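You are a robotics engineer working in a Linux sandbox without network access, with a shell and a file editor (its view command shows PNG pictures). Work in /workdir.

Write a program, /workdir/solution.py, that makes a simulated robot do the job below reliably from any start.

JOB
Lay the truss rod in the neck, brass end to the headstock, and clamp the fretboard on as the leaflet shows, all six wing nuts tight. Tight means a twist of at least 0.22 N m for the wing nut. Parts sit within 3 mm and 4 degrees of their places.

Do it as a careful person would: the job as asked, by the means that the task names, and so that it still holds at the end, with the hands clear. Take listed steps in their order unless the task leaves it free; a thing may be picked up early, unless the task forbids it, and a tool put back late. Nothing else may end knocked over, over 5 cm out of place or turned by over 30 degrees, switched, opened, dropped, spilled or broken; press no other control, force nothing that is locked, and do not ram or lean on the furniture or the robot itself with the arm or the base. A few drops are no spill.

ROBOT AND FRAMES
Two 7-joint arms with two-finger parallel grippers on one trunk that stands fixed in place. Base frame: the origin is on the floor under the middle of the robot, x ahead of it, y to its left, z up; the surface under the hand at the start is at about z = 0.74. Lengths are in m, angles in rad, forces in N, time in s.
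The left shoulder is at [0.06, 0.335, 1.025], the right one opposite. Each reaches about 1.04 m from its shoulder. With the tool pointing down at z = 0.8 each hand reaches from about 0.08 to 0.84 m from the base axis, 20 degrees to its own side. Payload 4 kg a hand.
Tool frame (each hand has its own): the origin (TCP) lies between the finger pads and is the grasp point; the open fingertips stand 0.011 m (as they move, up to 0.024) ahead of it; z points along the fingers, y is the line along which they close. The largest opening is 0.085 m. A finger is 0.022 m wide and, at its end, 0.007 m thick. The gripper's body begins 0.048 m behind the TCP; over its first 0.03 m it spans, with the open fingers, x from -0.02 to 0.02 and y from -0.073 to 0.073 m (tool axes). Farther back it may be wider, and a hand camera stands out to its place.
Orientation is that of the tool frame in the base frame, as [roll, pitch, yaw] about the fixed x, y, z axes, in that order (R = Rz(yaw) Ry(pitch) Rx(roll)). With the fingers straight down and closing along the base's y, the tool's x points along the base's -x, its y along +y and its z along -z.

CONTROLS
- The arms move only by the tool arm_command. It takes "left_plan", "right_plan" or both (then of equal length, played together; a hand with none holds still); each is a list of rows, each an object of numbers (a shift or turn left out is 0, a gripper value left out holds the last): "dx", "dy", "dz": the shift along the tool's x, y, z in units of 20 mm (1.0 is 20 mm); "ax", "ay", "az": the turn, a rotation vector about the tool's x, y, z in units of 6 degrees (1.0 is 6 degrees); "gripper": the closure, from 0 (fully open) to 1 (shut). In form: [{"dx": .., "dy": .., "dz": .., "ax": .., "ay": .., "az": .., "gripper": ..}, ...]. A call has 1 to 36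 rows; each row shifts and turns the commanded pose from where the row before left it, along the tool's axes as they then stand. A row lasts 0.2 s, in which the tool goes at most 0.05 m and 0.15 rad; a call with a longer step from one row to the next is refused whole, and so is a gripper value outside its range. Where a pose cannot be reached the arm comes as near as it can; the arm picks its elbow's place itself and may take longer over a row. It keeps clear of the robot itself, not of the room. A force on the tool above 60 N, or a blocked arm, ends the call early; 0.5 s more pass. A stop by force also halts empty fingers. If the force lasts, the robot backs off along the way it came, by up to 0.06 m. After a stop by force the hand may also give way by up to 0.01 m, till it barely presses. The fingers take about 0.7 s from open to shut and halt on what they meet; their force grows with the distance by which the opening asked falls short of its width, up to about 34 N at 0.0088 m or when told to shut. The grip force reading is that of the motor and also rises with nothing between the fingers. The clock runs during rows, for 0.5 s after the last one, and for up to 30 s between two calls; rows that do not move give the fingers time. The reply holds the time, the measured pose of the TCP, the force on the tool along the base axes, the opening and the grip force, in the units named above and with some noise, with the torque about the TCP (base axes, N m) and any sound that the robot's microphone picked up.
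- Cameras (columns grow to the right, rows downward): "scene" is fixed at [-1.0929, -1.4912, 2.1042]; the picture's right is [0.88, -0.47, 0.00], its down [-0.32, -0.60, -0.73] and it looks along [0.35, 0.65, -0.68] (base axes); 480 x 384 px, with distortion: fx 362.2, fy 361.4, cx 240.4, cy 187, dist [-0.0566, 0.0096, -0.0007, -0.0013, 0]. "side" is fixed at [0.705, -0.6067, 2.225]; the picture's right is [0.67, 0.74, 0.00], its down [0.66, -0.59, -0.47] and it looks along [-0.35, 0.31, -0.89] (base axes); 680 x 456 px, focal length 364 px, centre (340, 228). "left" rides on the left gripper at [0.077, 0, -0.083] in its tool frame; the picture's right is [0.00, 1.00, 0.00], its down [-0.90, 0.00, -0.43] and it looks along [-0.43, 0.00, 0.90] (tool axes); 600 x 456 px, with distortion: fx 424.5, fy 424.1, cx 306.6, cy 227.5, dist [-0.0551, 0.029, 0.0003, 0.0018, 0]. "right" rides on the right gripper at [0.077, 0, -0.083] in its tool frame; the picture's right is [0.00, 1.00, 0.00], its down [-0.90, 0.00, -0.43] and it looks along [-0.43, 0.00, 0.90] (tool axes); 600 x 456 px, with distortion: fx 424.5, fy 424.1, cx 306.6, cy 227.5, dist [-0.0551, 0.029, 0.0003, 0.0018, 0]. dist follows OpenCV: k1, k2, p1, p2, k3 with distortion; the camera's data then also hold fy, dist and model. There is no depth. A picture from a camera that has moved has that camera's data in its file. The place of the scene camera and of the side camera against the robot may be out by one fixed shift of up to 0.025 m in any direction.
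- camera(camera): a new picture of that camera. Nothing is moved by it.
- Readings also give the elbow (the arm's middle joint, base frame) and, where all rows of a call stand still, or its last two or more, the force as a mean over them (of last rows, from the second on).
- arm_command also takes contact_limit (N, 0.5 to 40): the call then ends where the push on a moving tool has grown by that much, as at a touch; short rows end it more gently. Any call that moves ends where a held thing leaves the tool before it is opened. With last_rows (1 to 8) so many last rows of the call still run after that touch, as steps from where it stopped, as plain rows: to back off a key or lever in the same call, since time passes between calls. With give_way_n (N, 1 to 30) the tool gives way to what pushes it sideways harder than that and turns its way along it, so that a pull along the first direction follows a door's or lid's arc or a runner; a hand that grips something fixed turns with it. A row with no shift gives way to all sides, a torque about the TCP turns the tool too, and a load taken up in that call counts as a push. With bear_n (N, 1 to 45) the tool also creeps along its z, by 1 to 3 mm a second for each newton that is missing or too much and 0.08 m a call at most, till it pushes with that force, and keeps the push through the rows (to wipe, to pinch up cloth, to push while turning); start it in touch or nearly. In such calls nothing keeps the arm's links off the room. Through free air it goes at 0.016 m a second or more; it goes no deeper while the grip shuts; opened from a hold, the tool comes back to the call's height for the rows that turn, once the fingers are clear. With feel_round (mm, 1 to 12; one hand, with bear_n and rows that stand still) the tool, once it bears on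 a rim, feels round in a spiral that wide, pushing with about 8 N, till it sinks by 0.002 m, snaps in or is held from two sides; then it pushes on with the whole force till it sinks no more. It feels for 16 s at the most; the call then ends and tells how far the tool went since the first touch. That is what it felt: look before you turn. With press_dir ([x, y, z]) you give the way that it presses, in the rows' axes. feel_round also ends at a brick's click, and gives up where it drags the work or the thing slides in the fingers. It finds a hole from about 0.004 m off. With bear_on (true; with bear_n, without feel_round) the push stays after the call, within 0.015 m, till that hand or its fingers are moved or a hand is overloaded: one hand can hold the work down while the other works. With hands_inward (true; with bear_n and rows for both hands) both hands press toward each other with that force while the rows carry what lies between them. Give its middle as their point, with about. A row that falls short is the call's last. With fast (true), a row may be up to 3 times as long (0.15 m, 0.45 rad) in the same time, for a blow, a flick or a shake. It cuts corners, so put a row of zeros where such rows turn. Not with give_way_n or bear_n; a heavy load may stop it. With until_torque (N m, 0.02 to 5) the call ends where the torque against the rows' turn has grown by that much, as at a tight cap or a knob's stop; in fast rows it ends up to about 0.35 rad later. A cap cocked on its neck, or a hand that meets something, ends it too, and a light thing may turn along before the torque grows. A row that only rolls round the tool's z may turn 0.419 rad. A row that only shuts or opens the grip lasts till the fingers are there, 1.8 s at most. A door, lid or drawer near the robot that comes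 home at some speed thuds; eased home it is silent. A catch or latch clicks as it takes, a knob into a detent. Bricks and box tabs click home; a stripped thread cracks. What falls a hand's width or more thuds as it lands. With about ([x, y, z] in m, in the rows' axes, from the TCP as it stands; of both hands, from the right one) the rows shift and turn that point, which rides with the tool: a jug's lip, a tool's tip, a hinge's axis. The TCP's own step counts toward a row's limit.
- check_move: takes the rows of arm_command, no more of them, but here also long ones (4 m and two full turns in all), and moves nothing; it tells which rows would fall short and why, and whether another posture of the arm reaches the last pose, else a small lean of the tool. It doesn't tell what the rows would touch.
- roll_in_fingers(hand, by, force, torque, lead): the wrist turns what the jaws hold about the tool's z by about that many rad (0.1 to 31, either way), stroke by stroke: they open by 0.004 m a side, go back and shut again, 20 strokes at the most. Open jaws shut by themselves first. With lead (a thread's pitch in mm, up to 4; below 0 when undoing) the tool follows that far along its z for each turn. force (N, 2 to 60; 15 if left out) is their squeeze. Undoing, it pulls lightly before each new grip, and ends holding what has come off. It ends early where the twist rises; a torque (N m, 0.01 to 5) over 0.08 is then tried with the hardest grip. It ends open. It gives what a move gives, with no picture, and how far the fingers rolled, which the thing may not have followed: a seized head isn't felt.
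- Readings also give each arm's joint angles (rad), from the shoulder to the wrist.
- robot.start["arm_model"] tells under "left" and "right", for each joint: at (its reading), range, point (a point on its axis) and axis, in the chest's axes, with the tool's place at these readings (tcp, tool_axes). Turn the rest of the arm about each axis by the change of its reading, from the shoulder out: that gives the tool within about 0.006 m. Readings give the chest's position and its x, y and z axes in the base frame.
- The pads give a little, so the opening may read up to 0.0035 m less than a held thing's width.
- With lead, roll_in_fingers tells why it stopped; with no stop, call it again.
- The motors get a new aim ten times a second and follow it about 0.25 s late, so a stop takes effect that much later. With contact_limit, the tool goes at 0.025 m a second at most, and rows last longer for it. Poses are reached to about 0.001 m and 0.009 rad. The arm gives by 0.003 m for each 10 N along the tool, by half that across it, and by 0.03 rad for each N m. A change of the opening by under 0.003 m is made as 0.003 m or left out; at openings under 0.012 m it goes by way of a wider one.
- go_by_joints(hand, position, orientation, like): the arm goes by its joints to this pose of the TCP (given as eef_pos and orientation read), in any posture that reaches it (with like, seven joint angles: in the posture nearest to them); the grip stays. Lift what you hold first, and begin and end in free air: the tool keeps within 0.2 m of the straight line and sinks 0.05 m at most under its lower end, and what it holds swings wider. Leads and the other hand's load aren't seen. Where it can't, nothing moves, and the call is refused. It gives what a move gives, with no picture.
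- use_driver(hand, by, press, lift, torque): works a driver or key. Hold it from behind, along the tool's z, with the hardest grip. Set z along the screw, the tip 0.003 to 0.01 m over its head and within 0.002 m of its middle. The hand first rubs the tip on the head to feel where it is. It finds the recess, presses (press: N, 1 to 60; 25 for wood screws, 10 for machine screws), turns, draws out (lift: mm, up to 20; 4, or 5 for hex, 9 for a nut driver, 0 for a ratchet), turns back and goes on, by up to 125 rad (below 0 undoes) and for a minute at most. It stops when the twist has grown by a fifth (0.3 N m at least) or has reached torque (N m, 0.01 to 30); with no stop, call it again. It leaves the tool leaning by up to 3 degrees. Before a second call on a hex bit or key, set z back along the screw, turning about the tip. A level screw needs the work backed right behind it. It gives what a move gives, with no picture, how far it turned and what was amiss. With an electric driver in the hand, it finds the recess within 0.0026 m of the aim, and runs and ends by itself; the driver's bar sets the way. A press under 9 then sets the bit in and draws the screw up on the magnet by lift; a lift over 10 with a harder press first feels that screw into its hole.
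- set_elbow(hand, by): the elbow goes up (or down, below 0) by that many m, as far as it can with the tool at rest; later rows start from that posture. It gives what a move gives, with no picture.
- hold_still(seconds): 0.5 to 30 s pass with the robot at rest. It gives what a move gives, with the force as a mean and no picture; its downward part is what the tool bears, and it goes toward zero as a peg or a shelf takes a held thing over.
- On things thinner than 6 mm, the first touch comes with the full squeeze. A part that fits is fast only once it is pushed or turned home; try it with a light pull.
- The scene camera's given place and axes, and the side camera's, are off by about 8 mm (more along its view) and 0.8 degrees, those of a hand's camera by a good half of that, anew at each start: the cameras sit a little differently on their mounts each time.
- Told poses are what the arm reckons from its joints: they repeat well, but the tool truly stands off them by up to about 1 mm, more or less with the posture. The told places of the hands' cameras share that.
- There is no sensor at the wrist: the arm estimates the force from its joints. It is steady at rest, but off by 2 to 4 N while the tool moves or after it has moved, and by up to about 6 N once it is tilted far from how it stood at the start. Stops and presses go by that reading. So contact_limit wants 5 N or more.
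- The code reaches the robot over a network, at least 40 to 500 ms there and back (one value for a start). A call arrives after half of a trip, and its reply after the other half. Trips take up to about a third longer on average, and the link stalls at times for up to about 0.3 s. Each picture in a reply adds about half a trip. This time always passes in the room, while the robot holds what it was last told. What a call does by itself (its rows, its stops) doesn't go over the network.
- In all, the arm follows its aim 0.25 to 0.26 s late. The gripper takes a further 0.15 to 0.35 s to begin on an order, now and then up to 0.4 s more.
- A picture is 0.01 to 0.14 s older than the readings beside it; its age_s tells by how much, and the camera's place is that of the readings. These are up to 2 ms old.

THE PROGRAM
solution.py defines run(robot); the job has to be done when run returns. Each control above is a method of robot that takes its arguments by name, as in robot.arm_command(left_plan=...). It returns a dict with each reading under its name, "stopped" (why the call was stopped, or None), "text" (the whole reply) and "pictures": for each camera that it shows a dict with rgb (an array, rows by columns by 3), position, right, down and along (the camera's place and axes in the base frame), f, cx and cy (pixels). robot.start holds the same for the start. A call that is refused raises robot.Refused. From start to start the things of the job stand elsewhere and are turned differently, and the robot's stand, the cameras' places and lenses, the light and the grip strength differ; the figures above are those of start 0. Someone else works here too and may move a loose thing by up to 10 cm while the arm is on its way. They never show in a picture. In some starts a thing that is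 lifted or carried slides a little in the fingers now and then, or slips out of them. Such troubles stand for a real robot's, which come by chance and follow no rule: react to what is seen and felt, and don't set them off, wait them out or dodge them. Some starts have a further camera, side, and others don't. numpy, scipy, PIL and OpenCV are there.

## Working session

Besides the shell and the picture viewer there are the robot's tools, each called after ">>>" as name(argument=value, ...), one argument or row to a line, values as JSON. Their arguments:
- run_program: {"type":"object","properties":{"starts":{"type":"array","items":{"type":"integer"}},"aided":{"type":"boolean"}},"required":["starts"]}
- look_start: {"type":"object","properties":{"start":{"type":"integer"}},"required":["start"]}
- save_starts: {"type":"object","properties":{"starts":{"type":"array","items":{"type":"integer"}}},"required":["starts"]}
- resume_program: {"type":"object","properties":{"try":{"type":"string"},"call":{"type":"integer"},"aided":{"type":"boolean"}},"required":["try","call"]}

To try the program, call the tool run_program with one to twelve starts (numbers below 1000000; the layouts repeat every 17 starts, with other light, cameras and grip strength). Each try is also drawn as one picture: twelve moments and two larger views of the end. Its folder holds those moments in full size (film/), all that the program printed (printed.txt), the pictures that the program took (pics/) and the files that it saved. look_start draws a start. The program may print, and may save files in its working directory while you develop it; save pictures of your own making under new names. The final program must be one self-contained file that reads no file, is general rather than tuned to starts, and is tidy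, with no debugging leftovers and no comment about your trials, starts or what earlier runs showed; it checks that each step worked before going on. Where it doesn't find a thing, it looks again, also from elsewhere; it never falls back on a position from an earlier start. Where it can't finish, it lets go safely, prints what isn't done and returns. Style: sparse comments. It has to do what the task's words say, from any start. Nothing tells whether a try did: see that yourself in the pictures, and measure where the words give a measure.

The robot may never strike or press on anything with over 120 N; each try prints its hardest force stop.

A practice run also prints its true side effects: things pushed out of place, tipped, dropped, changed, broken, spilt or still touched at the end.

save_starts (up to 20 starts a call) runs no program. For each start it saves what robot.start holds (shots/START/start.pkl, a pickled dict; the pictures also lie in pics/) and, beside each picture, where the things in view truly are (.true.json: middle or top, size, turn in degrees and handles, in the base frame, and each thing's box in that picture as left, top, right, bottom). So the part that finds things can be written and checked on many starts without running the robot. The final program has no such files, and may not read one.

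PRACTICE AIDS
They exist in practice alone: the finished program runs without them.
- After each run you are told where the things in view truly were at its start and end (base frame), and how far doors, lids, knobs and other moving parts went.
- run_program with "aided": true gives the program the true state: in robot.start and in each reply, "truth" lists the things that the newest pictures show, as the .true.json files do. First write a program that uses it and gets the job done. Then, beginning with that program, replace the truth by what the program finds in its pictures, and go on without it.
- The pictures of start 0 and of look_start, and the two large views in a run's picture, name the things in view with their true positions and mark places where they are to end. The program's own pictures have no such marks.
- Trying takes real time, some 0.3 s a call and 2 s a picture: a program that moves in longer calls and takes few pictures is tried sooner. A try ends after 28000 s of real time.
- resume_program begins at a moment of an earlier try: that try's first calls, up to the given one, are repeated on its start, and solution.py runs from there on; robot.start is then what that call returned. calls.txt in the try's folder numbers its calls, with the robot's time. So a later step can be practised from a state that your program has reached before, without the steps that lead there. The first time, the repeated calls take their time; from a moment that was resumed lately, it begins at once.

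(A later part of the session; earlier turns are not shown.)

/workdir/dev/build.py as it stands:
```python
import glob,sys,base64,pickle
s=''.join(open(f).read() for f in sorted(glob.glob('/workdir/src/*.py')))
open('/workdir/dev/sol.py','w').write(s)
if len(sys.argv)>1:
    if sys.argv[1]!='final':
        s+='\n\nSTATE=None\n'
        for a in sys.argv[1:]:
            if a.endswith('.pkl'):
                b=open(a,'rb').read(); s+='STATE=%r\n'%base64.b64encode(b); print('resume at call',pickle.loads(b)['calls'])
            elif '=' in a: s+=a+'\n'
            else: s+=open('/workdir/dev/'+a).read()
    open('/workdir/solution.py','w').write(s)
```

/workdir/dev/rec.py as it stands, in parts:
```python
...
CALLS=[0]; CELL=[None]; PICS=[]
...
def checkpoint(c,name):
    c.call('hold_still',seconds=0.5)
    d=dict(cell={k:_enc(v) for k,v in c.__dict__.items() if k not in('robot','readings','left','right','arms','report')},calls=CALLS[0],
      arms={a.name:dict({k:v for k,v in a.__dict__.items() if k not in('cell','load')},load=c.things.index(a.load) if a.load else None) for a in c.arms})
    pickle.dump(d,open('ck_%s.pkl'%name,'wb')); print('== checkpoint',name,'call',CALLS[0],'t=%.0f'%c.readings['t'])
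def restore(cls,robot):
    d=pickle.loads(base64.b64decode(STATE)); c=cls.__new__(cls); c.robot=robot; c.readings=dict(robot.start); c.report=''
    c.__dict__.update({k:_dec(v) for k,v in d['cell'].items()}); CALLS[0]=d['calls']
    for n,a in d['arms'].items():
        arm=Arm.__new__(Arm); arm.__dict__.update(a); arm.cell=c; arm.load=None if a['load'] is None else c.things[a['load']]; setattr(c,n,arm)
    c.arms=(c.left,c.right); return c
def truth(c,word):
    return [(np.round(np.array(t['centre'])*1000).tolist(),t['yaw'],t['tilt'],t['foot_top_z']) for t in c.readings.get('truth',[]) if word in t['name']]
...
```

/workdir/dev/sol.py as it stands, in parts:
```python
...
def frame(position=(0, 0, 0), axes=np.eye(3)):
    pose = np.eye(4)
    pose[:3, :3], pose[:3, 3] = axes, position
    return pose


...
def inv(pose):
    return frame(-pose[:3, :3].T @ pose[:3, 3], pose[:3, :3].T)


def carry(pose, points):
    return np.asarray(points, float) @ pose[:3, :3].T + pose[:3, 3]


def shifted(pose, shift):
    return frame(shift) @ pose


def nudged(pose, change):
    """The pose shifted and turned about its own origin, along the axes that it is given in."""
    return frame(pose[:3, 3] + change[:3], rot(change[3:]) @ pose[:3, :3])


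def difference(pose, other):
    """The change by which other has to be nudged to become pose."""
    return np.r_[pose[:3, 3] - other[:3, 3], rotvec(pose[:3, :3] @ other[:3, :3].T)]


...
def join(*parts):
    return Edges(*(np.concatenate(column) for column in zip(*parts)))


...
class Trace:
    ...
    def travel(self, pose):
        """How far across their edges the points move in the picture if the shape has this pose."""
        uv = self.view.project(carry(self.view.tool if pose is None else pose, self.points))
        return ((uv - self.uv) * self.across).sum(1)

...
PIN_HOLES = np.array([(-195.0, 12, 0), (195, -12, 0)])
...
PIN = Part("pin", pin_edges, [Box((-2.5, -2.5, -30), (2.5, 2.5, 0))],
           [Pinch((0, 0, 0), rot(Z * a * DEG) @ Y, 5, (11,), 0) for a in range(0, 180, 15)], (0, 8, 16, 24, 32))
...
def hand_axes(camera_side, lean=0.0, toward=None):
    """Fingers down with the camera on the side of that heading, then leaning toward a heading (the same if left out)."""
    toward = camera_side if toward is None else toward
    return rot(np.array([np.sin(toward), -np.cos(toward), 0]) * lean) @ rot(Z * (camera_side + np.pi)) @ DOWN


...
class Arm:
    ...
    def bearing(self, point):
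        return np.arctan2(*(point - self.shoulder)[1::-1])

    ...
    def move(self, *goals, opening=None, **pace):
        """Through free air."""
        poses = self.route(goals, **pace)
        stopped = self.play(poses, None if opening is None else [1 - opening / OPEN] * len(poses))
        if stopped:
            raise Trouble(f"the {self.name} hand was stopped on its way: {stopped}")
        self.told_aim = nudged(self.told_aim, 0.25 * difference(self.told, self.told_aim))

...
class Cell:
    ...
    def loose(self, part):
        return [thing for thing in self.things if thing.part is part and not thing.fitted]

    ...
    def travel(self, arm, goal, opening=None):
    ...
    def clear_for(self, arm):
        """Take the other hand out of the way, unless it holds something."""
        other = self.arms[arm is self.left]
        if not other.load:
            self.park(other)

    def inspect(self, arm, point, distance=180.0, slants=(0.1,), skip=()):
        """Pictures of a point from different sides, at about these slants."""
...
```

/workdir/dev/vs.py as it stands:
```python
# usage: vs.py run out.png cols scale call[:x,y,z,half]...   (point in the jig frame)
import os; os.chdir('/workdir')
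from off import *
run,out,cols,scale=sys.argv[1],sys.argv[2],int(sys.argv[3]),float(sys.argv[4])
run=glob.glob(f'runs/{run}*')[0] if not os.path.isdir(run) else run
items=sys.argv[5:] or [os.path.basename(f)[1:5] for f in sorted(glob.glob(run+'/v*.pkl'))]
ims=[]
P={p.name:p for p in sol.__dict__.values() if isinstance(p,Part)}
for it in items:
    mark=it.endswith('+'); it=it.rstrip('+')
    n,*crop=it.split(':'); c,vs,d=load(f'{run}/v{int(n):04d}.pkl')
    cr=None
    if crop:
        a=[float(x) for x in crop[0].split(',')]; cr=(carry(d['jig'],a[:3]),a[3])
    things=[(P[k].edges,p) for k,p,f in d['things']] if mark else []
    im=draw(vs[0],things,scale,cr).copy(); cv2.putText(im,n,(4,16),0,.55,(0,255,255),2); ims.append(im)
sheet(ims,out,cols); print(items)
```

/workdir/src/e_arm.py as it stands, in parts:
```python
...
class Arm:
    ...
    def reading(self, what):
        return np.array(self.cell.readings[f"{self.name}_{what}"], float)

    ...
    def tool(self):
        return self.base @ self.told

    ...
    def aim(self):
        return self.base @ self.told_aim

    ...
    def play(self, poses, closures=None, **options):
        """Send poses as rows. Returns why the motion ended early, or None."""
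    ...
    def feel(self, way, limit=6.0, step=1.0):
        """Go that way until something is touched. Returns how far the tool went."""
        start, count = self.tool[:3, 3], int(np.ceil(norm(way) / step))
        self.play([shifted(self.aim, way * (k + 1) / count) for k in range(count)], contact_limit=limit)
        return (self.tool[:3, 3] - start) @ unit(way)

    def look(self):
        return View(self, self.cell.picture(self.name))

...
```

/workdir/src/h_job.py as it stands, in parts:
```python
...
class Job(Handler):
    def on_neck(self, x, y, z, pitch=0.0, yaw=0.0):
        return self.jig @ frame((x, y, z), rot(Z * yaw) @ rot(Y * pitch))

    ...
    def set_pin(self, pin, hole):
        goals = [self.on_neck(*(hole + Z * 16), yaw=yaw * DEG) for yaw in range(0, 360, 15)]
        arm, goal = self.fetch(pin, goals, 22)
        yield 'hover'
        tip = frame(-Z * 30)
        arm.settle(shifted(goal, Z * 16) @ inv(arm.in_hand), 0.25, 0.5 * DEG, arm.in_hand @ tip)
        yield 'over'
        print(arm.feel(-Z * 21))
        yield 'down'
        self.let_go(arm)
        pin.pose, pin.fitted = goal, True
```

>>> resume_program(
  try="015_start5",
  call=72,
  aided=true,
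)

```text
start 5: the program ran to its end; ended at 253 s after 62 calls; force stops 0; side effects: none; picture: runs/016_start5/film.png
truly, at the start (base frame, m): blue truss rod middle [0.772, 0.327, 0.745], turned -90.0 degrees; slotted rosewood fretboard middle [0.685, 0.388, 0.76], turned -90.0 degrees; long maple caul middle [0.684, -0.15, 0.752], turned -90.0 degrees; brass locating pin middle [0.591, -0.225, 0.766], turned -89.0 degrees; brass locating pin middle [0.592, -0.281, 0.766], turned -89.0 degrees; red clamp bar middle [0.741, 0.006, 0.746], turned -3.0 degrees; red clamp bar middle [0.813, -0.14, 0.746], turned 91.0 degrees; red clamp bar middle [0.888, -0.305, 0.746], turned 143.0 degrees; wing nut middle [0.396, -0.246, 0.748], turned -1.0 degrees; wing nut middle [0.387, -0.072, 0.748], turned 78.0 degrees; wing nut middle [0.337, -0.133, 0.748], turned -15.0 degrees; wing nut middle [0.764, -0.22, 0.748], turned -138.0 degrees; wing nut middle [0.569, -0.417, 0.748], turned -123.0 degrees; wing nut middle [0.75, -0.298, 0.748], turned -122.0 degrees; neck clamping jig middle [0.557, 0.19, 0.79], turned -90.0 degrees; wing nut board middle [0.544, -0.254, 0.75], turned -89.0 degrees
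truly, at the end (base frame, m): blue truss rod middle [0.557, 0.114, 0.783], turned -90.0 degrees; slotted rosewood fretboard middle [0.685, 0.388, 0.76], turned -90.0 degrees; long maple caul middle [0.684, -0.15, 0.752], turned -90.0 degrees; brass locating pin middle [0.569, 0.3, 0.792], turned -45.0 degrees; red clamp bar middle [0.741, 0.006, 0.746], turned -3.0 degrees; red clamp bar middle [0.813, -0.14, 0.746], turned 91.0 degrees; red clamp bar middle [0.888, -0.305, 0.746], turned 143.0 degrees; wing nut middle [0.396, -0.246, 0.748], turned -1.0 degrees; neck clamping jig middle [0.557, 0.19, 0.79], turned -90.0 degrees; fretboard rest middle [0.685, 0.388, 0.748], turned -90.0 degrees; short tone bar middle [0.432, -0.608, 0.747], turned 2.0 degrees; long tone bar middle [0.442, -0.652, 0.747], turned -1.0 degrees; leaflet middle [0.891, 0.105, 0.873], turned -90.0 degrees; red-marked cross brace middle [0.497, -0.698, 0.747], turned 0.0 degrees
  [74] take pin [ 591.63 -281.29  779.92] yaw 90.7 tilt 0.0 right: width 5 open 17 lean 0 twist -0.1 stretch 540 cost 0.5 -> goal lean 0 twist 0.1
     got width 4.7
hover 86 tip [-0.16 -0.35  7.77] top [-0.22 -0.37 37.77] F [ 0.6 -2.4  0.8] T [ 0.4   0.32 -0.08]
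over 90 tip [-0.05  0.22  1.97] top [-0.18  0.22 31.97] F [-0.2 -1.  -0.2] T [0.   0.07 0.17]
   [92] stopped: stopped in row 6 (right hand): the force on the tool changed by as much as was asked; the commanded pose now lies on the row's line, as far along as t
1.7000795038538854
down 92 tip [ 0.11 -0.61  0.27] top [ 0.   -0.66 30.27] F [ 0.1 -0.8  0.6] T [-0.02  0.12  0.05]
  [101] take pin [ 591.1  -225.21  779.89] yaw 90.7 tilt 0.0 left: width 5 open 17 lean 16 twist -0.0 stretch 686 cost 1.2 -> goal lean 16 twist -0.1
     got width 4.7
hover 118 tip [ 0.85 -0.48  7.42] top [ 0.74 -0.63 37.42] F [0.6 0.  2.1] T [0.09 0.06 0.04]
over 124 tip [ 0.55 -0.48  0.82] top [ 0.44 -0.63 30.82] F [0.9 0.  3.1] T [0.13 0.35 0.1 ]
   [126] stopped: stopped in row 16 (left hand): the force on the tool changed by as much as was asked; the commanded pose now lies on the row's line, as far along as t
11.60007687761015
down 126 tip [ -0.05   0.02 -10.78] top [-0.16 -0.13 19.22] F [0.7 0.2 3.6] T [0.2  0.49 0.11]
[([569.0, 300.0, 792.0], -45.0, 0, [0.777, 0.807]), ([557.0, 190.0, 790.0], -90.0, 0, [0.74, 0.841])]
== checkpoint pins call 134 t=253
```

```bash
cd /workdir; python3 dev/vs.py 016 a.png 4 0.6
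```

```text
['0074', '0078', '0087', '0091', '0093', '0097', '0099', '0101', '0109', '0119', '0125', '0127', '0131', '0133']
```

View /workdir/view/a.png

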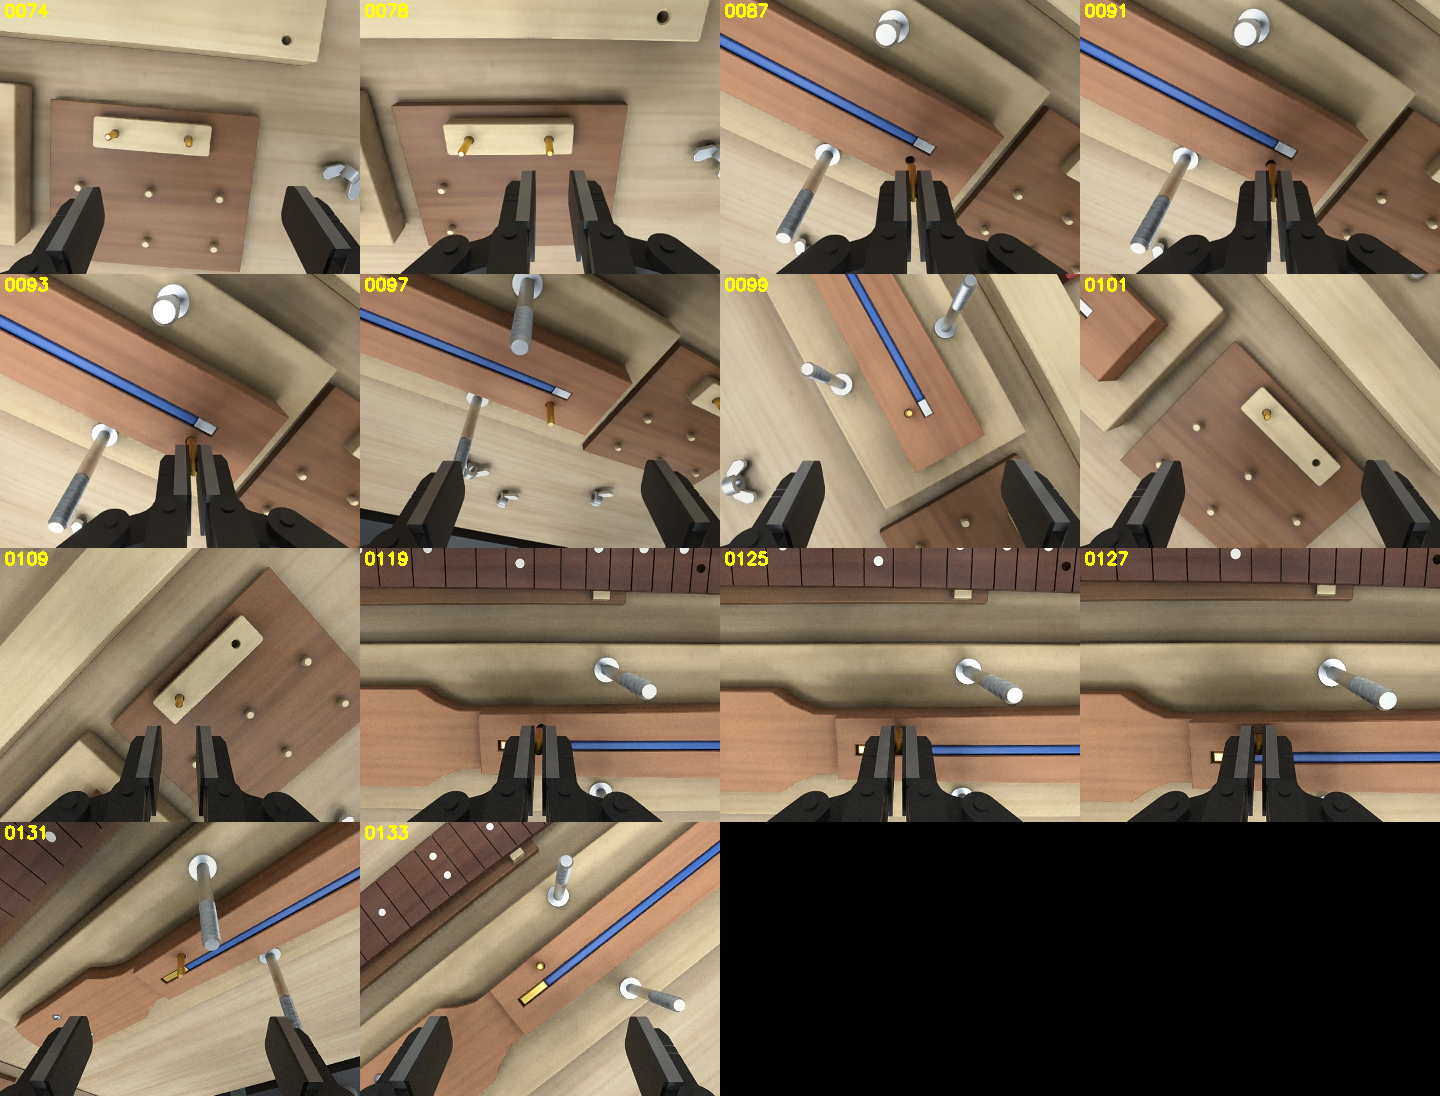

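```bash
cd /workdir; python3 - <<'E'
p='src/e_arm.py'; s=open(p).read()
s=s.replace('''    def look(self):''','''    def feel_round(self, width, force=8.0):
        """Bear down and feel for a hole. Returns how far the tool sank."""
        start = self.tool[2, 3]
        self.play([self.aim] * 2, bear_n=force, feel_round=width, press_dir=(-self.aim[2, :3]).tolist())
        return start - self.tool[2, 3]

    def look(self):''')
open(p,'w').write(s)
p='src/h_job.py'; s=open(p).read()
s=s.replace('''        print(arm.feel(-Z * 21))
''','''        if arm.feel(-Z * 15) < 8:
            yield 'rim'
            print(arm.feel_round(3), self.report.split('\\n')[0], self.readings['stopped'], [l for l in self.report.split('\\n')[1:] if ':' not in l[:22]])
''').replace("hole + Z * 16","hole + Z * 19.5").replace("shifted(goal, Z * 16)","shifted(goal, Z * 12.5)").replace("goals, 22)","goals, 18)")
open(p,'w').write(s)
E
cat > dev/m4.py <<'E'
def run(robot):
    c=restore(Job,robot); c.things[1].pose=shifted(c.things[1].pose,-7*Z)
    for pin,hole in zip(c.loose(PIN),PIN_HOLES):
      for tag in c.set_pin(pin,hole+(1.2,1.0,0)):
        a=[a for a in c.arms if a.load][0]; d=inv(c.jig)@pin.pose
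        print(tag,CALLS[0],'t %.0f'%c.readings['t'],'tip',carry(d,(0,0,-30))-hole,'top',d[:3,3]-hole,'F',a.force,'T',a.reading('ft_torque'))
        a.look()
      pin.pose=c.on_neck(*(hole+Z*19.5))
      c.inspect(a,carry(c.jig,hole+Z*10),170,(0.75,0),[pin])
    print(truth(c,'pin'))
    checkpoint(c,'pins')
E
python3 dev/build.py rec.py runs/015_start5/ck_rod.pkl m4.py
```

```text
resume at call 72
```

>>> resume_program(
  try="015_start5",
  call=72,
  aided=true,
)

```text
start 5: the program ran to its end; ended at 251 s after 54 calls; force stops 0; side effects: none; picture: runs/017_start5/film.png
truly, at the start (base frame, m): blue truss rod middle [0.772, 0.327, 0.745], turned -90.0 degrees; slotted rosewood fretboard middle [0.685, 0.388, 0.76], turned -90.0 degrees; long maple caul middle [0.684, -0.15, 0.752], turned -90.0 degrees; brass locating pin middle [0.591, -0.225, 0.766], turned -89.0 degrees; brass locating pin middle [0.592, -0.281, 0.766], turned -89.0 degrees; red clamp bar middle [0.741, 0.006, 0.746], turned -3.0 degrees; red clamp bar middle [0.813, -0.14, 0.746], turned 91.0 degrees; red clamp bar middle [0.888, -0.305, 0.746], turned 143.0 degrees; wing nut middle [0.396, -0.246, 0.748], turned -1.0 degrees; wing nut middle [0.387, -0.072, 0.748], turned 78.0 degrees; wing nut middle [0.337, -0.133, 0.748], turned -15.0 degrees; wing nut middle [0.764, -0.22, 0.748], turned -138.0 degrees; wing nut middle [0.569, -0.417, 0.748], turned -123.0 degrees; wing nut middle [0.75, -0.298, 0.748], turned -122.0 degrees; neck clamping jig middle [0.557, 0.19, 0.79], turned -90.0 degrees; wing nut board middle [0.544, -0.254, 0.75], turned -89.0 degrees
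truly, at the end (base frame, m): blue truss rod middle [0.557, 0.114, 0.783], turned -90.0 degrees; slotted rosewood fretboard middle [0.685, 0.388, 0.76], turned -90.0 degrees; long maple caul middle [0.684, -0.15, 0.752], turned -90.0 degrees; brass locating pin middle [0.569, 0.3, 0.792], turned -45.0 degrees; red clamp bar middle [0.741, 0.006, 0.746], turned -3.0 degrees; red clamp bar middle [0.813, -0.14, 0.746], turned 91.0 degrees; red clamp bar middle [0.888, -0.305, 0.746], turned 143.0 degrees; wing nut middle [0.396, -0.246, 0.748], turned -1.0 degrees; neck clamping jig middle [0.557, 0.19, 0.79], turned -90.0 degrees; fretboard rest middle [0.685, 0.388, 0.748], turned -90.0 degrees; short tone bar middle [0.432, -0.608, 0.747], turned 2.0 degrees; long tone bar middle [0.442, -0.652, 0.747], turned -1.0 degrees; leaflet middle [0.891, 0.105, 0.873], turned -90.0 degrees; red-marked cross brace middle [0.497, -0.698, 0.747], turned 0.0 degrees
  [74] take pin [ 591.62 -281.3   779.92] yaw 90.7 tilt 0.0 right: width 5 open 17 lean 0 twist -0.1 stretch 540 cost 0.5 -> goal lean 0 twist 0.1
     got width 4.7
hover 83 t 175 tip [1.03 0.65 7.77] top [ 0.95  0.69 37.77] F [ 0.5 -1.4  0.5] T [ 0.3   0.15 -0.42]
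over 89 t 181 tip [0.71 0.4  1.97] top [ 0.57  0.4  31.97] F [-0.5 -1.2  0.4] T [ 0.27  0.06 -0.08]
   [91] stopped: stopped in row 8 (right hand): the force on the tool changed by as much as was asked; the commanded pose now lies on the row's line, as far along as t
rim 91 t 184 tip [1.5  0.14 0.27] top [ 1.37  0.25 30.27] F [ 0.7 -0.8  0.3] T [ 0.28  0.31 -0.01]
   [93] stopped: stopped in row 2 (right hand): it sank and bears again, or is held from two sides; the commanded pose is now the measured one
5.800027886216185 t: 192.9 stopped in row 2 (right hand): it sank and bears again, or is held from two sides; the commanded pose is now the measured one ["right joints allow a turn about the tool's z of: [3.84, -3.84]", 'the right tool went since the first touch: [-0.0038, -0.0031, -0.0054]', 'stopped in row 2 (right hand): it sank and bears again, or is held from two sides; the commanded pose is now the measured one']
down 93 t 193 tip [-1.67  3.78 -5.53] top [-1.54  3.94 24.47] F [ 1.3 -0.2 -1.3] T [ 0.17  0.3  -0.06]
  [102] take pin [ 590.88 -225.59  779.9 ] yaw 90.7 tilt 0.0 left: width 5 open 17 lean 16 twist -0.0 stretch 686 cost 1.2 -> goal lean 16 twist -0.1
     got width 4.7
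hover 114 t 233 tip [1.27 1.01 7.23] top [ 1.13  0.95 37.23] F [-0.4  0.1  2.9] T [-0.11  0.09  0.1 ]
over 116 t 235 tip [1.27 0.81 1.93] top [ 1.13  0.75 31.93] F [-0.2  0.9  3. ] T [-0.21  0.14  0.14]
   [118] stopped: stopped in row 15 (left hand): the force on the tool changed by as much as was asked; the commanded pose now lies on the row's line, as far along as t
down 118 t 239 tip [  0.61   0.82 -10.46] top [ 0.58  0.83 19.54] F [ 1.8 -1.5  4. ] T [-0.1   0.36  0.19]
[([569.0, 300.0, 792.0], -45.0, 0, [0.777, 0.807]), ([557.0, 190.0, 790.0], -90.0, 0, [0.74, 0.841])]
== checkpoint pins call 126 t=251
```

```bash
cd /workdir; python3 dev/vs.py 017 a.png 4 2 84:-195,12,5,85 90:-195,12,5,85 92:-195,12,5,85 94:-195,12,5,85 98:-195,12,5,85 100:-195,12,5,85 117:195,-12,5,85 119:195,-12,5,85; ls runs/017_start5/*.pkl
```

```text
['84:-195,12,5,85', '90:-195,12,5,85', '92:-195,12,5,85', '94:-195,12,5,85', '98:-195,12,5,85', '100:-195,12,5,85', '117:195,-12,5,85', '119:195,-12,5,85']
runs/017_start5/ck_pins.pkl
runs/017_start5/v0074.pkl
runs/017_start5/v0078.pkl
runs/017_start5/v0084.pkl
runs/017_start5/v0090.pkl
runs/017_start5/v0092.pkl
runs/017_start5/v0094.pkl
runs/017_start5/v0098.pkl
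runs/017_start5/v0100.pkl
runs/017_start5/v0102.pkl
runs/017_start5/v0109.pkl
runs/017_start5/v0115.pkl
runs/017_start5/v0117.pkl
runs/017_start5/v0119.pkl
runs/017_start5/v0123.pkl
runs/017_start5/v0125.pkl
```

View /workdir/view/a.png

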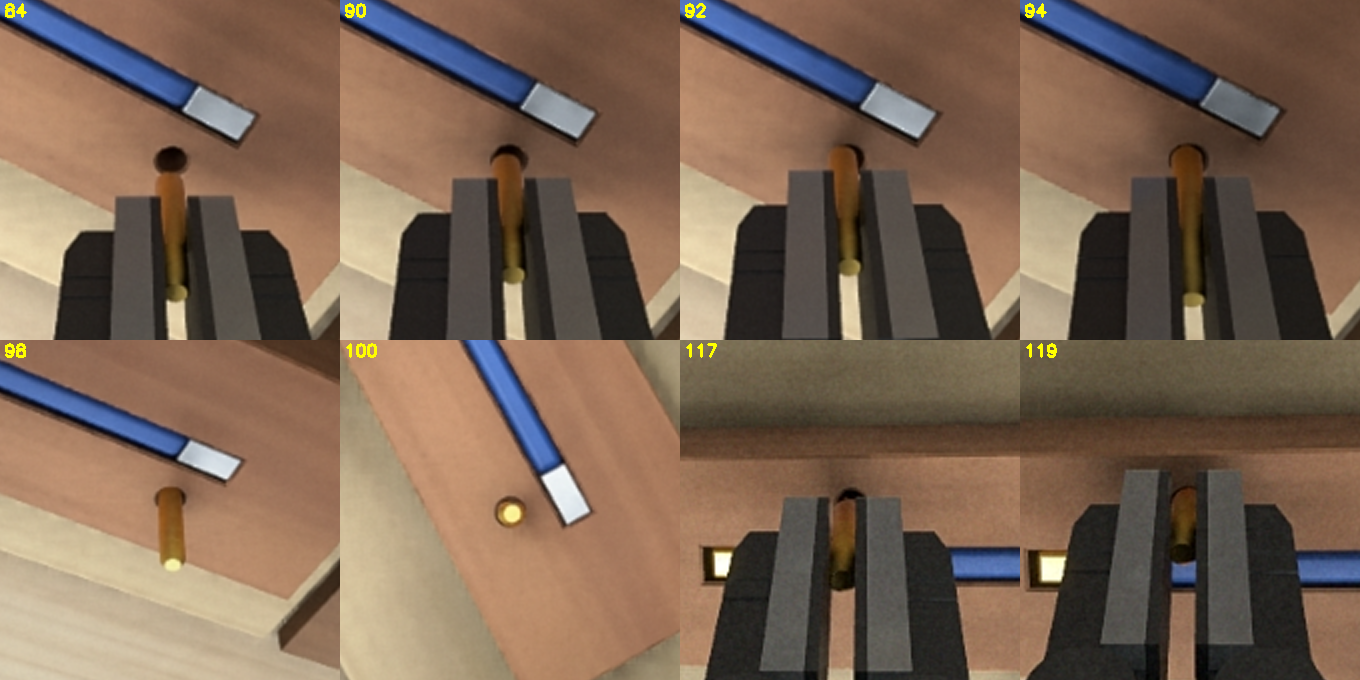

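```bash
cd /workdir; cat > dev/m5.py <<'E'
def run(robot):
    c=restore(Job,robot); rng=np.random.default_rng(0)
    S=np.array([1,1,1,57.3,57.3,57.3])
    for a,p,tw,lean in ((c.right,(545,-90,900),0,0),(c.left,(557,105,900),1.5,0),(c.left,(569,300,900),0.3,0.3)):
        c.clear_for(a); p=np.array(p,float); g=frame(p,hand_axes(a.bearing(p)-a.side*tw,lean))
        for mode in ('plain','6d','3d','dither'):
            c.travel(a,shifted(g,Z*40+rng.normal(size=3)*15)); a.move(shifted(g,Z*14),step=10)
            print(a.name,mode); out=[]; h=14
            for n in (11,8,6,4,2,0,-3):
                e=difference(shifted(g,Z*h),a.tool); out.append(e*S)
                if mode=='plain' or n<=0: e[:]=0
                if mode=='3d': e[3:]=0
                e[2]+=n-h; h=n; t=nudged(a.aim,e)
                ps=[nudged(a.aim,e/2),t,t]
                if mode=='dither' and n==11:
                    ps=[nudged(t,(-1)**k*(1-k/8)*np.r_[1,1,1,0.008,0.008,0.015]) for k in range(8) for _ in range(2)]+[t,t]
                a.play(ps)
            out.append(difference(shifted(g,Z*h),a.tool)*S)
            print('\n'.join(' '.join('%5.2f'%v for v in r) for r in np.array(out).T))
E
python3 dev/build.py rec.py runs/017_start5/ck_pins.pkl m5.py
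```

```text
resume at call 126
```

>>> resume_program(
  try="017_start5",
  call=126,
)

```text
start 5: the program ran to its end; ended at 430 s after 110 calls; force stops 0; side effects: none; picture: runs/018_start5/film.png
truly, at the start (base frame, m): blue truss rod middle [0.772, 0.327, 0.745], turned -90.0 degrees; slotted rosewood fretboard middle [0.685, 0.388, 0.76], turned -90.0 degrees; long maple caul middle [0.684, -0.15, 0.752], turned -90.0 degrees; brass locating pin middle [0.591, -0.225, 0.766], turned -89.0 degrees; brass locating pin middle [0.592, -0.281, 0.766], turned -89.0 degrees; red clamp bar middle [0.741, 0.006, 0.746], turned -3.0 degrees; red clamp bar middle [0.813, -0.14, 0.746], turned 91.0 degrees; red clamp bar middle [0.888, -0.305, 0.746], turned 143.0 degrees; wing nut middle [0.396, -0.246, 0.748], turned -1.0 degrees; wing nut middle [0.387, -0.072, 0.748], turned 78.0 degrees; wing nut middle [0.337, -0.133, 0.748], turned -15.0 degrees; wing nut middle [0.764, -0.22, 0.748], turned -138.0 degrees; wing nut middle [0.569, -0.417, 0.748], turned -123.0 degrees; wing nut middle [0.75, -0.298, 0.748], turned -122.0 degrees; neck clamping jig middle [0.557, 0.19, 0.79], turned -90.0 degrees; wing nut board middle [0.544, -0.254, 0.75], turned -89.0 degrees
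truly, at the end (base frame, m): blue truss rod middle [0.557, 0.114, 0.783], turned -90.0 degrees; slotted rosewood fretboard middle [0.685, 0.388, 0.76], turned -90.0 degrees; long maple caul middle [0.684, -0.15, 0.752], turned -90.0 degrees; red clamp bar middle [0.741, 0.006, 0.746], turned -3.0 degrees; red clamp bar middle [0.813, -0.14, 0.746], turned 91.0 degrees; red clamp bar middle [0.888, -0.305, 0.746], turned 143.0 degrees; wing nut middle [0.396, -0.246, 0.748], turned -1.0 degrees; neck clamping jig middle [0.557, 0.19, 0.79], turned -90.0 degrees; fretboard rest middle [0.685, 0.388, 0.748], turned -90.0 degrees; short tone bar middle [0.432, -0.608, 0.747], turned 2.0 degrees; leaflet middle [0.891, 0.105, 0.873], turned -90.0 degrees; long tone bar middle [0.442, -0.652, 0.747], turned -1.0 degrees; red-marked cross brace middle [0.497, -0.698, 0.747], turned 0.0 degrees
.30 -0.03 -0.03 -0.03
-0.20  0.09  0.09 -0.02 -0.02 -0.02 -0.02 -0.02
-0.08  0.26 -0.20 -0.20  0.26 -0.03 -0.03 -0.03
left plain
-0.08  0.12  0.12  0.12 -0.08 -0.18 -0.38 -0.08
-0.44 -0.34 -0.14 -0.14  0.26  0.16 -0.04  0.26
 0.16 -0.24  0.16  0.46  0.06  0.46  0.06  0.06
 0.02  0.02  0.02  0.02  0.02  0.02  0.02  0.02
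 0.08  0.08  0.08  0.08  0.08  0.08  0.08  0.08
 0.05  0.05  0.05  0.05  0.05  0.05  0.05  0.05
left 6d
 0.22  0.12  0.12  0.02  0.02  0.22 -0.18 -0.98
-0.24 -0.04  0.46  0.26 -0.34 -0.14  0.86  0.56
 0.66 -0.34  0.46 -0.84  0.96 -0.74 -0.54 -0.64
 0.02  0.02  0.02  0.02 -0.35  0.06  0.06  0.06
 0.08  0.08  0.08  0.08 -0.41  0.19  0.19  0.19
 0.05  0.05  0.05  0.05  0.05  0.05  0.05  0.05
left 3d
-0.08 -0.08  0.02  0.32  0.32  0.02  0.12  0.12
 0.36  0.06 -0.64  0.56 -0.24 -0.34 -0.14 -0.14
 0.56 -0.74  0.06  0.36 -0.04 -0.04 -0.34 -0.44
 0.02  0.06  0.06  0.06  0.06  0.06  0.06  0.06
 0.08  0.19  0.19  0.19  0.19  0.19  0.19  0.19
 0.05  0.05  0.05  0.05  0.05  0.05  0.05  0.05
left dither
-0.08  0.22  0.12 -0.08 -0.18 -0.08 -0.28 -0.38
-0.44  0.06  0.06  0.06  0.36  0.36  0.36  0.36
-0.54  0.76 -0.24  0.46  0.16 -0.84 -0.54 -0.24
-0.30  0.13  0.13  0.13 -0.21 -0.16 -0.21 -0.21
-0.12  0.04  0.04  0.04 -0.03  0.09 -0.03 -0.03
 0.05 -0.18 -0.18  0.33  0.05  0.05  0.05  0.05
left plain
-0.03  0.37  0.17  0.07 -0.33  0.47 -0.03  0.07
 0.16 -0.04  0.36  0.36  0.16  0.46  0.16  0.26
-0.19  0.21  0.21  0.31  0.01  0.21  0.51 -0.09
-0.09 -0.07 -0.07 -0.07 -0.14 -0.14 -0.07 -0.07
 0.03 -0.10 -0.10 -0.10 -0.08 -0.08 -0.10 -0.10
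 0.06  0.08  0.08  0.08  0.06  0.06  0.08  0.08
left 6d
 0.67 -0.23 -0.23  0.17 -0.03 -0.03 -0.33  0.47
 0.36  0.26  0.36  0.06 -0.54 -0.24 -0.44 -0.24
 0.51 -0.29 -0.09  0.01  0.41 -0.59 -0.29 -0.19
-0.07 -0.07 -0.07  0.14  0.21 -0.26 -0.26 -0.26
-0.10 -0.10 -0.10  0.49  0.03 -0.10 -0.10 -0.10
 0.08  0.08  0.08 -0.32  0.27 -0.26 -0.26 -0.26
left 3d
 0.37 -0.53  0.57 -0.63  0.27  0.17 -0.23 -0.43
 0.46  0.36 -0.34  0.16  0.16 -0.34 -0.34 -0.34
 0.41 -0.09  0.31 -0.69  0.31  0.51  0.51 -0.09
 0.17  0.17  0.17  0.17  0.17  0.17  0.17  0.17
-0.08 -0.08 -0.08 -0.08 -0.08 -0.08 -0.08 -0.08
-0.25 -0.25 -0.25 -0.25 -0.25 -0.25 -0.25 -0.25
left dither
-0.33  0.07  0.17 -0.13 -0.03 -0.43  0.27  0.17
 0.16  0.06  0.36 -0.44  0.06  0.56  0.66  0.46
 0.41 -0.79  0.41  0.31  0.11 -0.08 -0.09  0.11
 0.21 -0.50  0.57 -0.09 -0.03 -0.06 -0.06 -0.06
 0.03 -0.12 -0.11  0.33 -0.12 -0.05 -0.05 -0.05
 0.27 -0.32  0.16  0.14 -0.42  0.08  0.08  0.08
```

```bash
cd /workdir; cat runs/018*/printed.txt | paste - - - - - - - | awk -F'\t' '{print $1; print $2" | "$5; print $3" | "$6; print $4" | "$7}'
```

```text
right plain
 1.02  0.52  0.62  0.82  0.72  0.62  0.32  0.72 | -0.09 -0.14 -0.14 -0.14 -0.14 -0.14 -0.14 -0.14
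-0.01 -0.31 -0.31 -0.01 -0.51 -0.41 -0.41 -0.91 | -0.05  0.05  0.05  0.05  0.05  0.05  0.05  0.05
 0.27 -0.93 -0.43 -0.23 -0.03 -0.43  0.17 -0.43 | -0.14 -0.08 -0.08 -0.08 -0.08 -0.08 -0.08 -0.08
right 6d
 0.52  0.22 -0.58  0.52 -0.08 -0.08 -0.38 -0.28 | -0.09 -0.14  0.23 -0.12 -0.22  0.33  0.33  0.33
-0.21 -0.41  0.19  0.59 -0.01 -0.91 -0.91 -0.91 | -0.05  0.05  0.11  0.00 -0.05  0.04  0.04  0.04
 0.67 -0.63  0.27 -0.83  0.27  0.57  0.67  0.47 | -0.08 -0.08  0.37 -0.14 -0.14 -0.08 -0.08 -0.08
right 3d
-0.08 -0.08  0.02  0.52 -0.08  0.02 -0.38 -0.38 | -0.19 -0.19 -0.19 -0.19 -0.19 -0.19 -0.19 -0.19
 0.39 -0.81  0.39  0.19 -0.11 -0.01 -0.21 -0.31 | -0.10 -0.10 -0.10 -0.10 -0.10 -0.10 -0.10 -0.10
-0.03  0.37 -0.43 -0.23  0.17 -0.03  0.17 -0.43 | -0.08 -0.08 -0.08 -0.08 -0.08 -0.08 -0.08 -0.08
right dither
 0.72 -0.68  0.22 -0.08  0.02 -0.18  0.02 -0.18 | -0.14  0.17  0.17  0.23 -0.30 -0.03 -0.03 -0.03
-0.01 -0.01 -0.21 -0.41  0.19 -0.41 -0.01 -0.31 | -0.20  0.09  0.09 -0.02 -0.02 -0.02 -0.02 -0.02
-0.23  0.57 -0.03  0.17 -0.83  0.67 -0.23  0.07 | -0.08  0.26 -0.20 -0.20  0.26 -0.03 -0.03 -0.03
left plain
-0.08  0.12  0.12  0.12 -0.08 -0.18 -0.38 -0.08 |  0.02  0.02  0.02  0.02  0.02  0.02  0.02  0.02
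-0.44 -0.34 -0.14 -0.14  0.26  0.16 -0.04  0.26 |  0.08  0.08  0.08  0.08  0.08  0.08  0.08  0.08
 0.16 -0.24  0.16  0.46  0.06  0.46  0.06  0.06 |  0.05  0.05  0.05  0.05  0.05  0.05  0.05  0.05
left 6d
 0.22  0.12  0.12  0.02  0.02  0.22 -0.18 -0.98 |  0.02  0.02  0.02  0.02 -0.35  0.06  0.06  0.06
-0.24 -0.04  0.46  0.26 -0.34 -0.14  0.86  0.56 |  0.08  0.08  0.08  0.08 -0.41  0.19  0.19  0.19
 0.66 -0.34  0.46 -0.84  0.96 -0.74 -0.54 -0.64 |  0.05  0.05  0.05  0.05  0.05  0.05  0.05  0.05
left 3d
-0.08 -0.08  0.02  0.32  0.32  0.02  0.12  0.12 |  0.02  0.06  0.06  0.06  0.06  0.06  0.06  0.06
 0.36  0.06 -0.64  0.56 -0.24 -0.34 -0.14 -0.14 |  0.08  0.19  0.19  0.19  0.19  0.19  0.19  0.19
 0.56 -0.74  0.06  0.36 -0.04 -0.04 -0.34 -0.44 |  0.05  0.05  0.05  0.05  0.05  0.05  0.05  0.05
left dither
-0.08  0.22  0.12 -0.08 -0.18 -0.08 -0.28 -0.38 | -0.30  0.13  0.13  0.13 -0.21 -0.16 -0.21 -0.21
-0.44  0.06  0.06  0.06  0.36  0.36  0.36  0.36 | -0.12  0.04  0.04  0.04 -0.03  0.09 -0.03 -0.03
-0.54  0.76 -0.24  0.46  0.16 -0.84 -0.54 -0.24 |  0.05 -0.18 -0.18  0.33  0.05  0.05  0.05  0.05
left plain
-0.03  0.37  0.17  0.07 -0.33  0.47 -0.03  0.07 | -0.09 -0.07 -0.07 -0.07 -0.14 -0.14 -0.07 -0.07
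 0.16 -0.04  0.36  0.36  0.16  0.46  0.16  0.26 |  0.03 -0.10 -0.10 -0.10 -0.08 -0.08 -0.10 -0.10
-0.19  0.21  0.21  0.31  0.01  0.21  0.51 -0.09 |  0.06  0.08  0.08  0.08  0.06  0.06  0.08  0.08
left 6d
 0.67 -0.23 -0.23  0.17 -0.03 -0.03 -0.33  0.47 | -0.07 -0.07 -0.07  0.14  0.21 -0.26 -0.26 -0.26
 0.36  0.26  0.36  0.06 -0.54 -0.24 -0.44 -0.24 | -0.10 -0.10 -0.10  0.49  0.03 -0.10 -0.10 -0.10
 0.51 -0.29 -0.09  0.01  0.41 -0.59 -0.29 -0.19 |  0.08  0.08  0.08 -0.32  0.27 -0.26 -0.26 -0.26
left 3d
 0.37 -0.53  0.57 -0.63  0.27  0.17 -0.23 -0.43 |  0.17  0.17  0.17  0.17  0.17  0.17  0.17  0.17
 0.46  0.36 -0.34  0.16  0.16 -0.34 -0.34 -0.34 | -0.08 -0.08 -0.08 -0.08 -0.08 -0.08 -0.08 -0.08
 0.41 -0.09  0.31 -0.69  0.31  0.51  0.51 -0.09 | -0.25 -0.25 -0.25 -0.25 -0.25 -0.25 -0.25 -0.25
left dither
-0.33  0.07  0.17 -0.13 -0.03 -0.43  0.27  0.17 |  0.21 -0.50  0.57 -0.09 -0.03 -0.06 -0.06 -0.06
 0.16  0.06  0.36 -0.44  0.06  0.56  0.66  0.46 |  0.03 -0.12 -0.11  0.33 -0.12 -0.05 -0.05 -0.05
 0.41 -0.79  0.41  0.31  0.11 -0.08 -0.09  0.11 |  0.27 -0.32  0.16  0.14 -0.42  0.08  0.08  0.08
```

```bash
cd /workdir; cat > dev/m5.py <<'E'
def run(robot):
    c=restore(Job,robot)
    S=np.array([1,1,1,57.3,57.3,57.3])
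    a=c.right; c.clear_for(a); p=np.array((545,-90,900.)); g=frame(p,hand_axes(0.0))
    c.travel(a,g)
    for k,st in ((0,.25),(1,.25),(2,.25),(3,.002),(4,.002),(5,.002)):
        t0=a.told; out=[]
        for n in range(16):
            e=np.zeros(6); e[k]=st; t=nudged(a.aim,e); a.play([t,t]); out.append(difference(a.told,t0)*S)
        print('axis',k); print('\n'.join(' '.join('%5.2f'%v for v in r) for r in np.array(out).T))
E
python3 dev/build.py rec.py runs/017_start5/ck_pins.pkl m5.py
```

```text
resume at call 126
```

>>> resume_program(
  try="017_start5",
  call=126,
)

```text
start 5: the program ran to its end; ended at 372 s after 98 calls; force stops 0; side effects: none; picture: runs/019_start5/film.png
truly, at the start (base frame, m): blue truss rod middle [0.772, 0.327, 0.745], turned -90.0 degrees; slotted rosewood fretboard middle [0.685, 0.388, 0.76], turned -90.0 degrees; long maple caul middle [0.684, -0.15, 0.752], turned -90.0 degrees; brass locating pin middle [0.591, -0.225, 0.766], turned -89.0 degrees; brass locating pin middle [0.592, -0.281, 0.766], turned -89.0 degrees; red clamp bar middle [0.741, 0.006, 0.746], turned -3.0 degrees; red clamp bar middle [0.813, -0.14, 0.746], turned 91.0 degrees; red clamp bar middle [0.888, -0.305, 0.746], turned 143.0 degrees; wing nut middle [0.396, -0.246, 0.748], turned -1.0 degrees; wing nut middle [0.387, -0.072, 0.748], turned 78.0 degrees; wing nut middle [0.337, -0.133, 0.748], turned -15.0 degrees; wing nut middle [0.764, -0.22, 0.748], turned -138.0 degrees; wing nut middle [0.569, -0.417, 0.748], turned -123.0 degrees; wing nut middle [0.75, -0.298, 0.748], turned -122.0 degrees; neck clamping jig middle [0.557, 0.19, 0.79], turned -90.0 degrees; wing nut board middle [0.544, -0.254,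 0.75], turned -89.0 degrees
truly, at the end (base frame, m): blue truss rod middle [0.557, 0.114, 0.783], turned -90.0 degrees; slotted rosewood fretboard middle [0.685, 0.388, 0.76], turned -90.0 degrees; long maple caul middle [0.684, -0.15, 0.752], turned -90.0 degrees; brass locating pin middle [0.569, 0.3, 0.792], turned -45.0 degrees; brass locating pin middle [0.545, -0.09, 0.792], turned -54.0 degrees; red clamp bar middle [0.741, 0.006, 0.746], turned -3.0 degrees; red clamp bar middle [0.813, -0.14, 0.746], turned 91.0 degrees; red clamp bar middle [0.888, -0.305, 0.746], turned 143.0 degrees; wing nut middle [0.387, -0.072, 0.748], turned 78.0 degrees; wing nut middle [0.337, -0.133, 0.748], turned -15.0 degrees; wing nut board middle [0.544, -0.254, 0.75], turned -89.0 degrees; neck clamping jig middle [0.557, 0.19, 0.79], turned -90.0 degrees; leaflet middle [0.891, 0.105, 0.873], turned -90.0 degrees
 0.00  0.11  0.00  0.00  0.00  0.00  0.00  0.00  0.00  0.00  0.00  0.00
 0.00  0.00  0.00  0.00  0.00  0.00  0.00  0.00  0.00  0.00  0.11  0.00  0.00  0.00  0.00  0.00
axis 2
 0.10  0.10  0.10  0.30  0.30  0.30  0.30  0.30  0.50  0.50  0.40  0.50  0.50  0.30  0.20  0.20
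-0.10 -0.10 -0.10  0.10  0.00  0.00  0.00  0.00  0.10  0.10  0.10  0.10  0.10  0.10  0.10  0.10
 0.00  0.00  0.00  1.00  0.90  0.90  0.90  0.90  1.90  1.80  1.80  1.80  1.80  2.90  2.80  2.80
 0.00  0.00  0.00  0.00  0.00  0.00  0.00  0.00  0.00  0.00  0.00  0.00  0.00  0.00  0.00  0.00
 0.00  0.00  0.00  0.00  0.00  0.00  0.00  0.00  0.00  0.00  0.00  0.00  0.00  0.00  0.00  0.00
 0.00  0.00  0.00  0.00  0.00  0.00  0.00  0.00  0.00  0.00  0.00  0.00  0.00  0.00  0.00  0.00
axis 3
 0.00  0.00  0.00  0.00  0.40  0.40  0.40  0.50  0.40  0.40  0.40  0.40  0.40  0.40  0.40  0.40
 0.00  0.00  0.00  0.00 -0.70 -0.60 -0.60 -0.80 -0.80 -0.80 -0.80 -0.80 -0.90 -0.90 -0.90 -0.90
 0.00  0.00  0.00  0.00  0.00  0.10  0.00  0.10  0.10  0.10  0.10  0.10  0.10  0.10  0.10  0.10
 0.00  0.00  0.00  0.00  0.34  0.34  0.34  0.80  0.80  0.80  0.80  0.80  1.32  1.32  1.32  1.32
 0.00  0.00  0.00  0.00  0.11  0.11  0.11  0.06  0.11  0.11  0.11  0.11  0.17  0.17  0.17  0.17
 0.00  0.00  0.00  0.00  0.52  0.52  0.52  0.46  0.51  0.51  0.51  0.51  0.46  0.46  0.46  0.46
axis 4
 0.00  0.00  0.00  0.00 -0.20 -0.20 -0.20 -0.20 -0.20 -0.20 -0.20 -0.20 -0.20  0.00 -0.10 -0.10
 0.00  0.00  0.00  0.00  0.50  0.40  0.40  0.40  0.40  0.40  0.40  0.40  0.40  0.50  0.40  0.40
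 0.00  0.00  0.00  0.00  0.10  0.10  0.10  0.10  0.20  0.10  0.10  0.10  0.10  0.10  0.10  0.10
 0.00  0.00  0.00  0.00  0.40  0.40  0.40  0.40  0.40  0.40  0.40  0.40  0.40  0.28  0.28  0.28
 0.00  0.00  0.00  0.00  0.52  0.52  0.52  0.52  1.03  1.03  1.03  1.03  1.03  1.49  1.49  1.49
 0.00  0.00  0.00  0.00  0.05  0.05  0.05  0.05  0.05  0.05  0.05  0.05  0.05  0.05  0.05  0.05
axis 5
 0.00  0.00  0.00  0.10  0.00  0.00  0.00  0.00  0.10  0.10  0.00  0.00  0.10  0.10  0.10  0.10
 0.10  0.00  0.00  0.10  0.10  0.10  0.10  0.10  0.10  0.10  0.10  0.10  0.10  0.10  0.10  0.10
 0.00  0.00  0.00  0.10  0.00  0.00  0.10  0.00  0.10  0.10  0.10  0.10  0.10  0.10  0.10  0.10
 0.00  0.00  0.00 -0.00 -0.00 -0.00 -0.00 -0.00 -0.00 -0.00 -0.00 -0.00  0.06  0.06  0.06  0.06
 0.00  0.00  0.00  0.06  0.06  0.06  0.06  0.06  0.06  0.06  0.06  0.06  0.06  0.06  0.06  0.06
 0.00  0.00  0.00  0.40  0.52  0.52  0.52  0.52  0.92  1.03  1.03  1.03  1.49  1.49  1.49  1.49
```

```bash
cd /workdir; head -28 runs/019*/printed.txt
```

```text
axis 0
 0.10  1.00  0.90  0.90  0.90  0.90  2.20  2.10  2.10  2.10  2.10  3.10  3.00  3.00  3.00  3.00
-0.30 -0.20 -0.20 -0.20 -0.20 -0.20 -0.30 -0.30 -0.30 -0.30 -0.30  0.10  0.10  0.10  0.10  0.10
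 0.40  0.20  0.30  0.30  0.30  0.30  0.10  0.20  0.20  0.20  0.20  0.30  0.40  0.40  0.40  0.40
 0.06  0.06  0.06  0.06  0.06  0.06  0.06  0.06  0.06  0.06  0.06  0.06  0.06  0.06  0.06  0.06
-0.11 -0.00 -0.11 -0.11 -0.11 -0.11 -0.00 -0.11 -0.11 -0.11 -0.11 -0.11 -0.11 -0.11 -0.11 -0.11
-0.17 -0.17 -0.17 -0.17 -0.17 -0.17 -0.17 -0.17 -0.17 -0.17 -0.17 -0.17 -0.17 -0.17 -0.17 -0.17
axis 1
 0.00  0.00  0.00  0.00  0.00  0.90  0.90  0.90  0.90  0.90  0.60  0.60  0.60  0.60  0.60  0.30
 0.00  0.00  0.00  0.00  0.00  0.90  0.80  0.80  0.80  0.80  2.00  1.90  1.90  1.90  1.90  2.90
 0.00  0.00  0.00  0.00  0.00 -0.10  0.00  0.00  0.00  0.00 -0.30 -0.30 -0.30 -0.30 -0.30  0.00
 0.00  0.00  0.00  0.00  0.00  0.00  0.00  0.00  0.00  0.00 -0.00  0.00  0.00  0.00  0.00  0.00
 0.00  0.00  0.00  0.00  0.00  0.11  0.00  0.00  0.00  0.00  0.00  0.00  0.00  0.00  0.00  0.00
 0.00  0.00  0.00  0.00  0.00  0.00  0.00  0.00  0.00  0.00  0.11  0.00  0.00  0.00  0.00  0.00
axis 2
 0.10  0.10  0.10  0.30  0.30  0.30  0.30  0.30  0.50  0.50  0.40  0.50  0.50  0.30  0.20  0.20
-0.10 -0.10 -0.10  0.10  0.00  0.00  0.00  0.00  0.10  0.10  0.10  0.10  0.10  0.10  0.10  0.10
 0.00  0.00  0.00  1.00  0.90  0.90  0.90  0.90  1.90  1.80  1.80  1.80  1.80  2.90  2.80  2.80
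 0.00  0.00  0.00  0.00  0.00  0.00  0.00  0.00  0.00  0.00  0.00  0.00  0.00  0.00  0.00  0.00
 0.00  0.00  0.00  0.00  0.00  0.00  0.00  0.00  0.00  0.00  0.00  0.00  0.00  0.00  0.00  0.00
 0.00  0.00  0.00  0.00  0.00  0.00  0.00  0.00  0.00  0.00  0.00  0.00  0.00  0.00  0.00  0.00
axis 3
 0.00  0.00  0.00  0.00  0.40  0.40  0.40  0.50  0.40  0.40  0.40  0.40  0.40  0.40  0.40  0.40
 0.00  0.00  0.00  0.00 -0.70 -0.60 -0.60 -0.80 -0.80 -0.80 -0.80 -0.80 -0.90 -0.90 -0.90 -0.90
 0.00  0.00  0.00  0.00  0.00  0.10  0.00  0.10  0.10  0.10  0.10  0.10  0.10  0.10  0.10  0.10
 0.00  0.00  0.00  0.00  0.34  0.34  0.34  0.80  0.80  0.80  0.80  0.80  1.32  1.32  1.32  1.32
 0.00  0.00  0.00  0.00  0.11  0.11  0.11  0.06  0.11  0.11  0.11  0.11  0.17  0.17  0.17  0.17
 0.00  0.00  0.00  0.00  0.52  0.52  0.52  0.46  0.51  0.51  0.51  0.51  0.46  0.46  0.46  0.46
```

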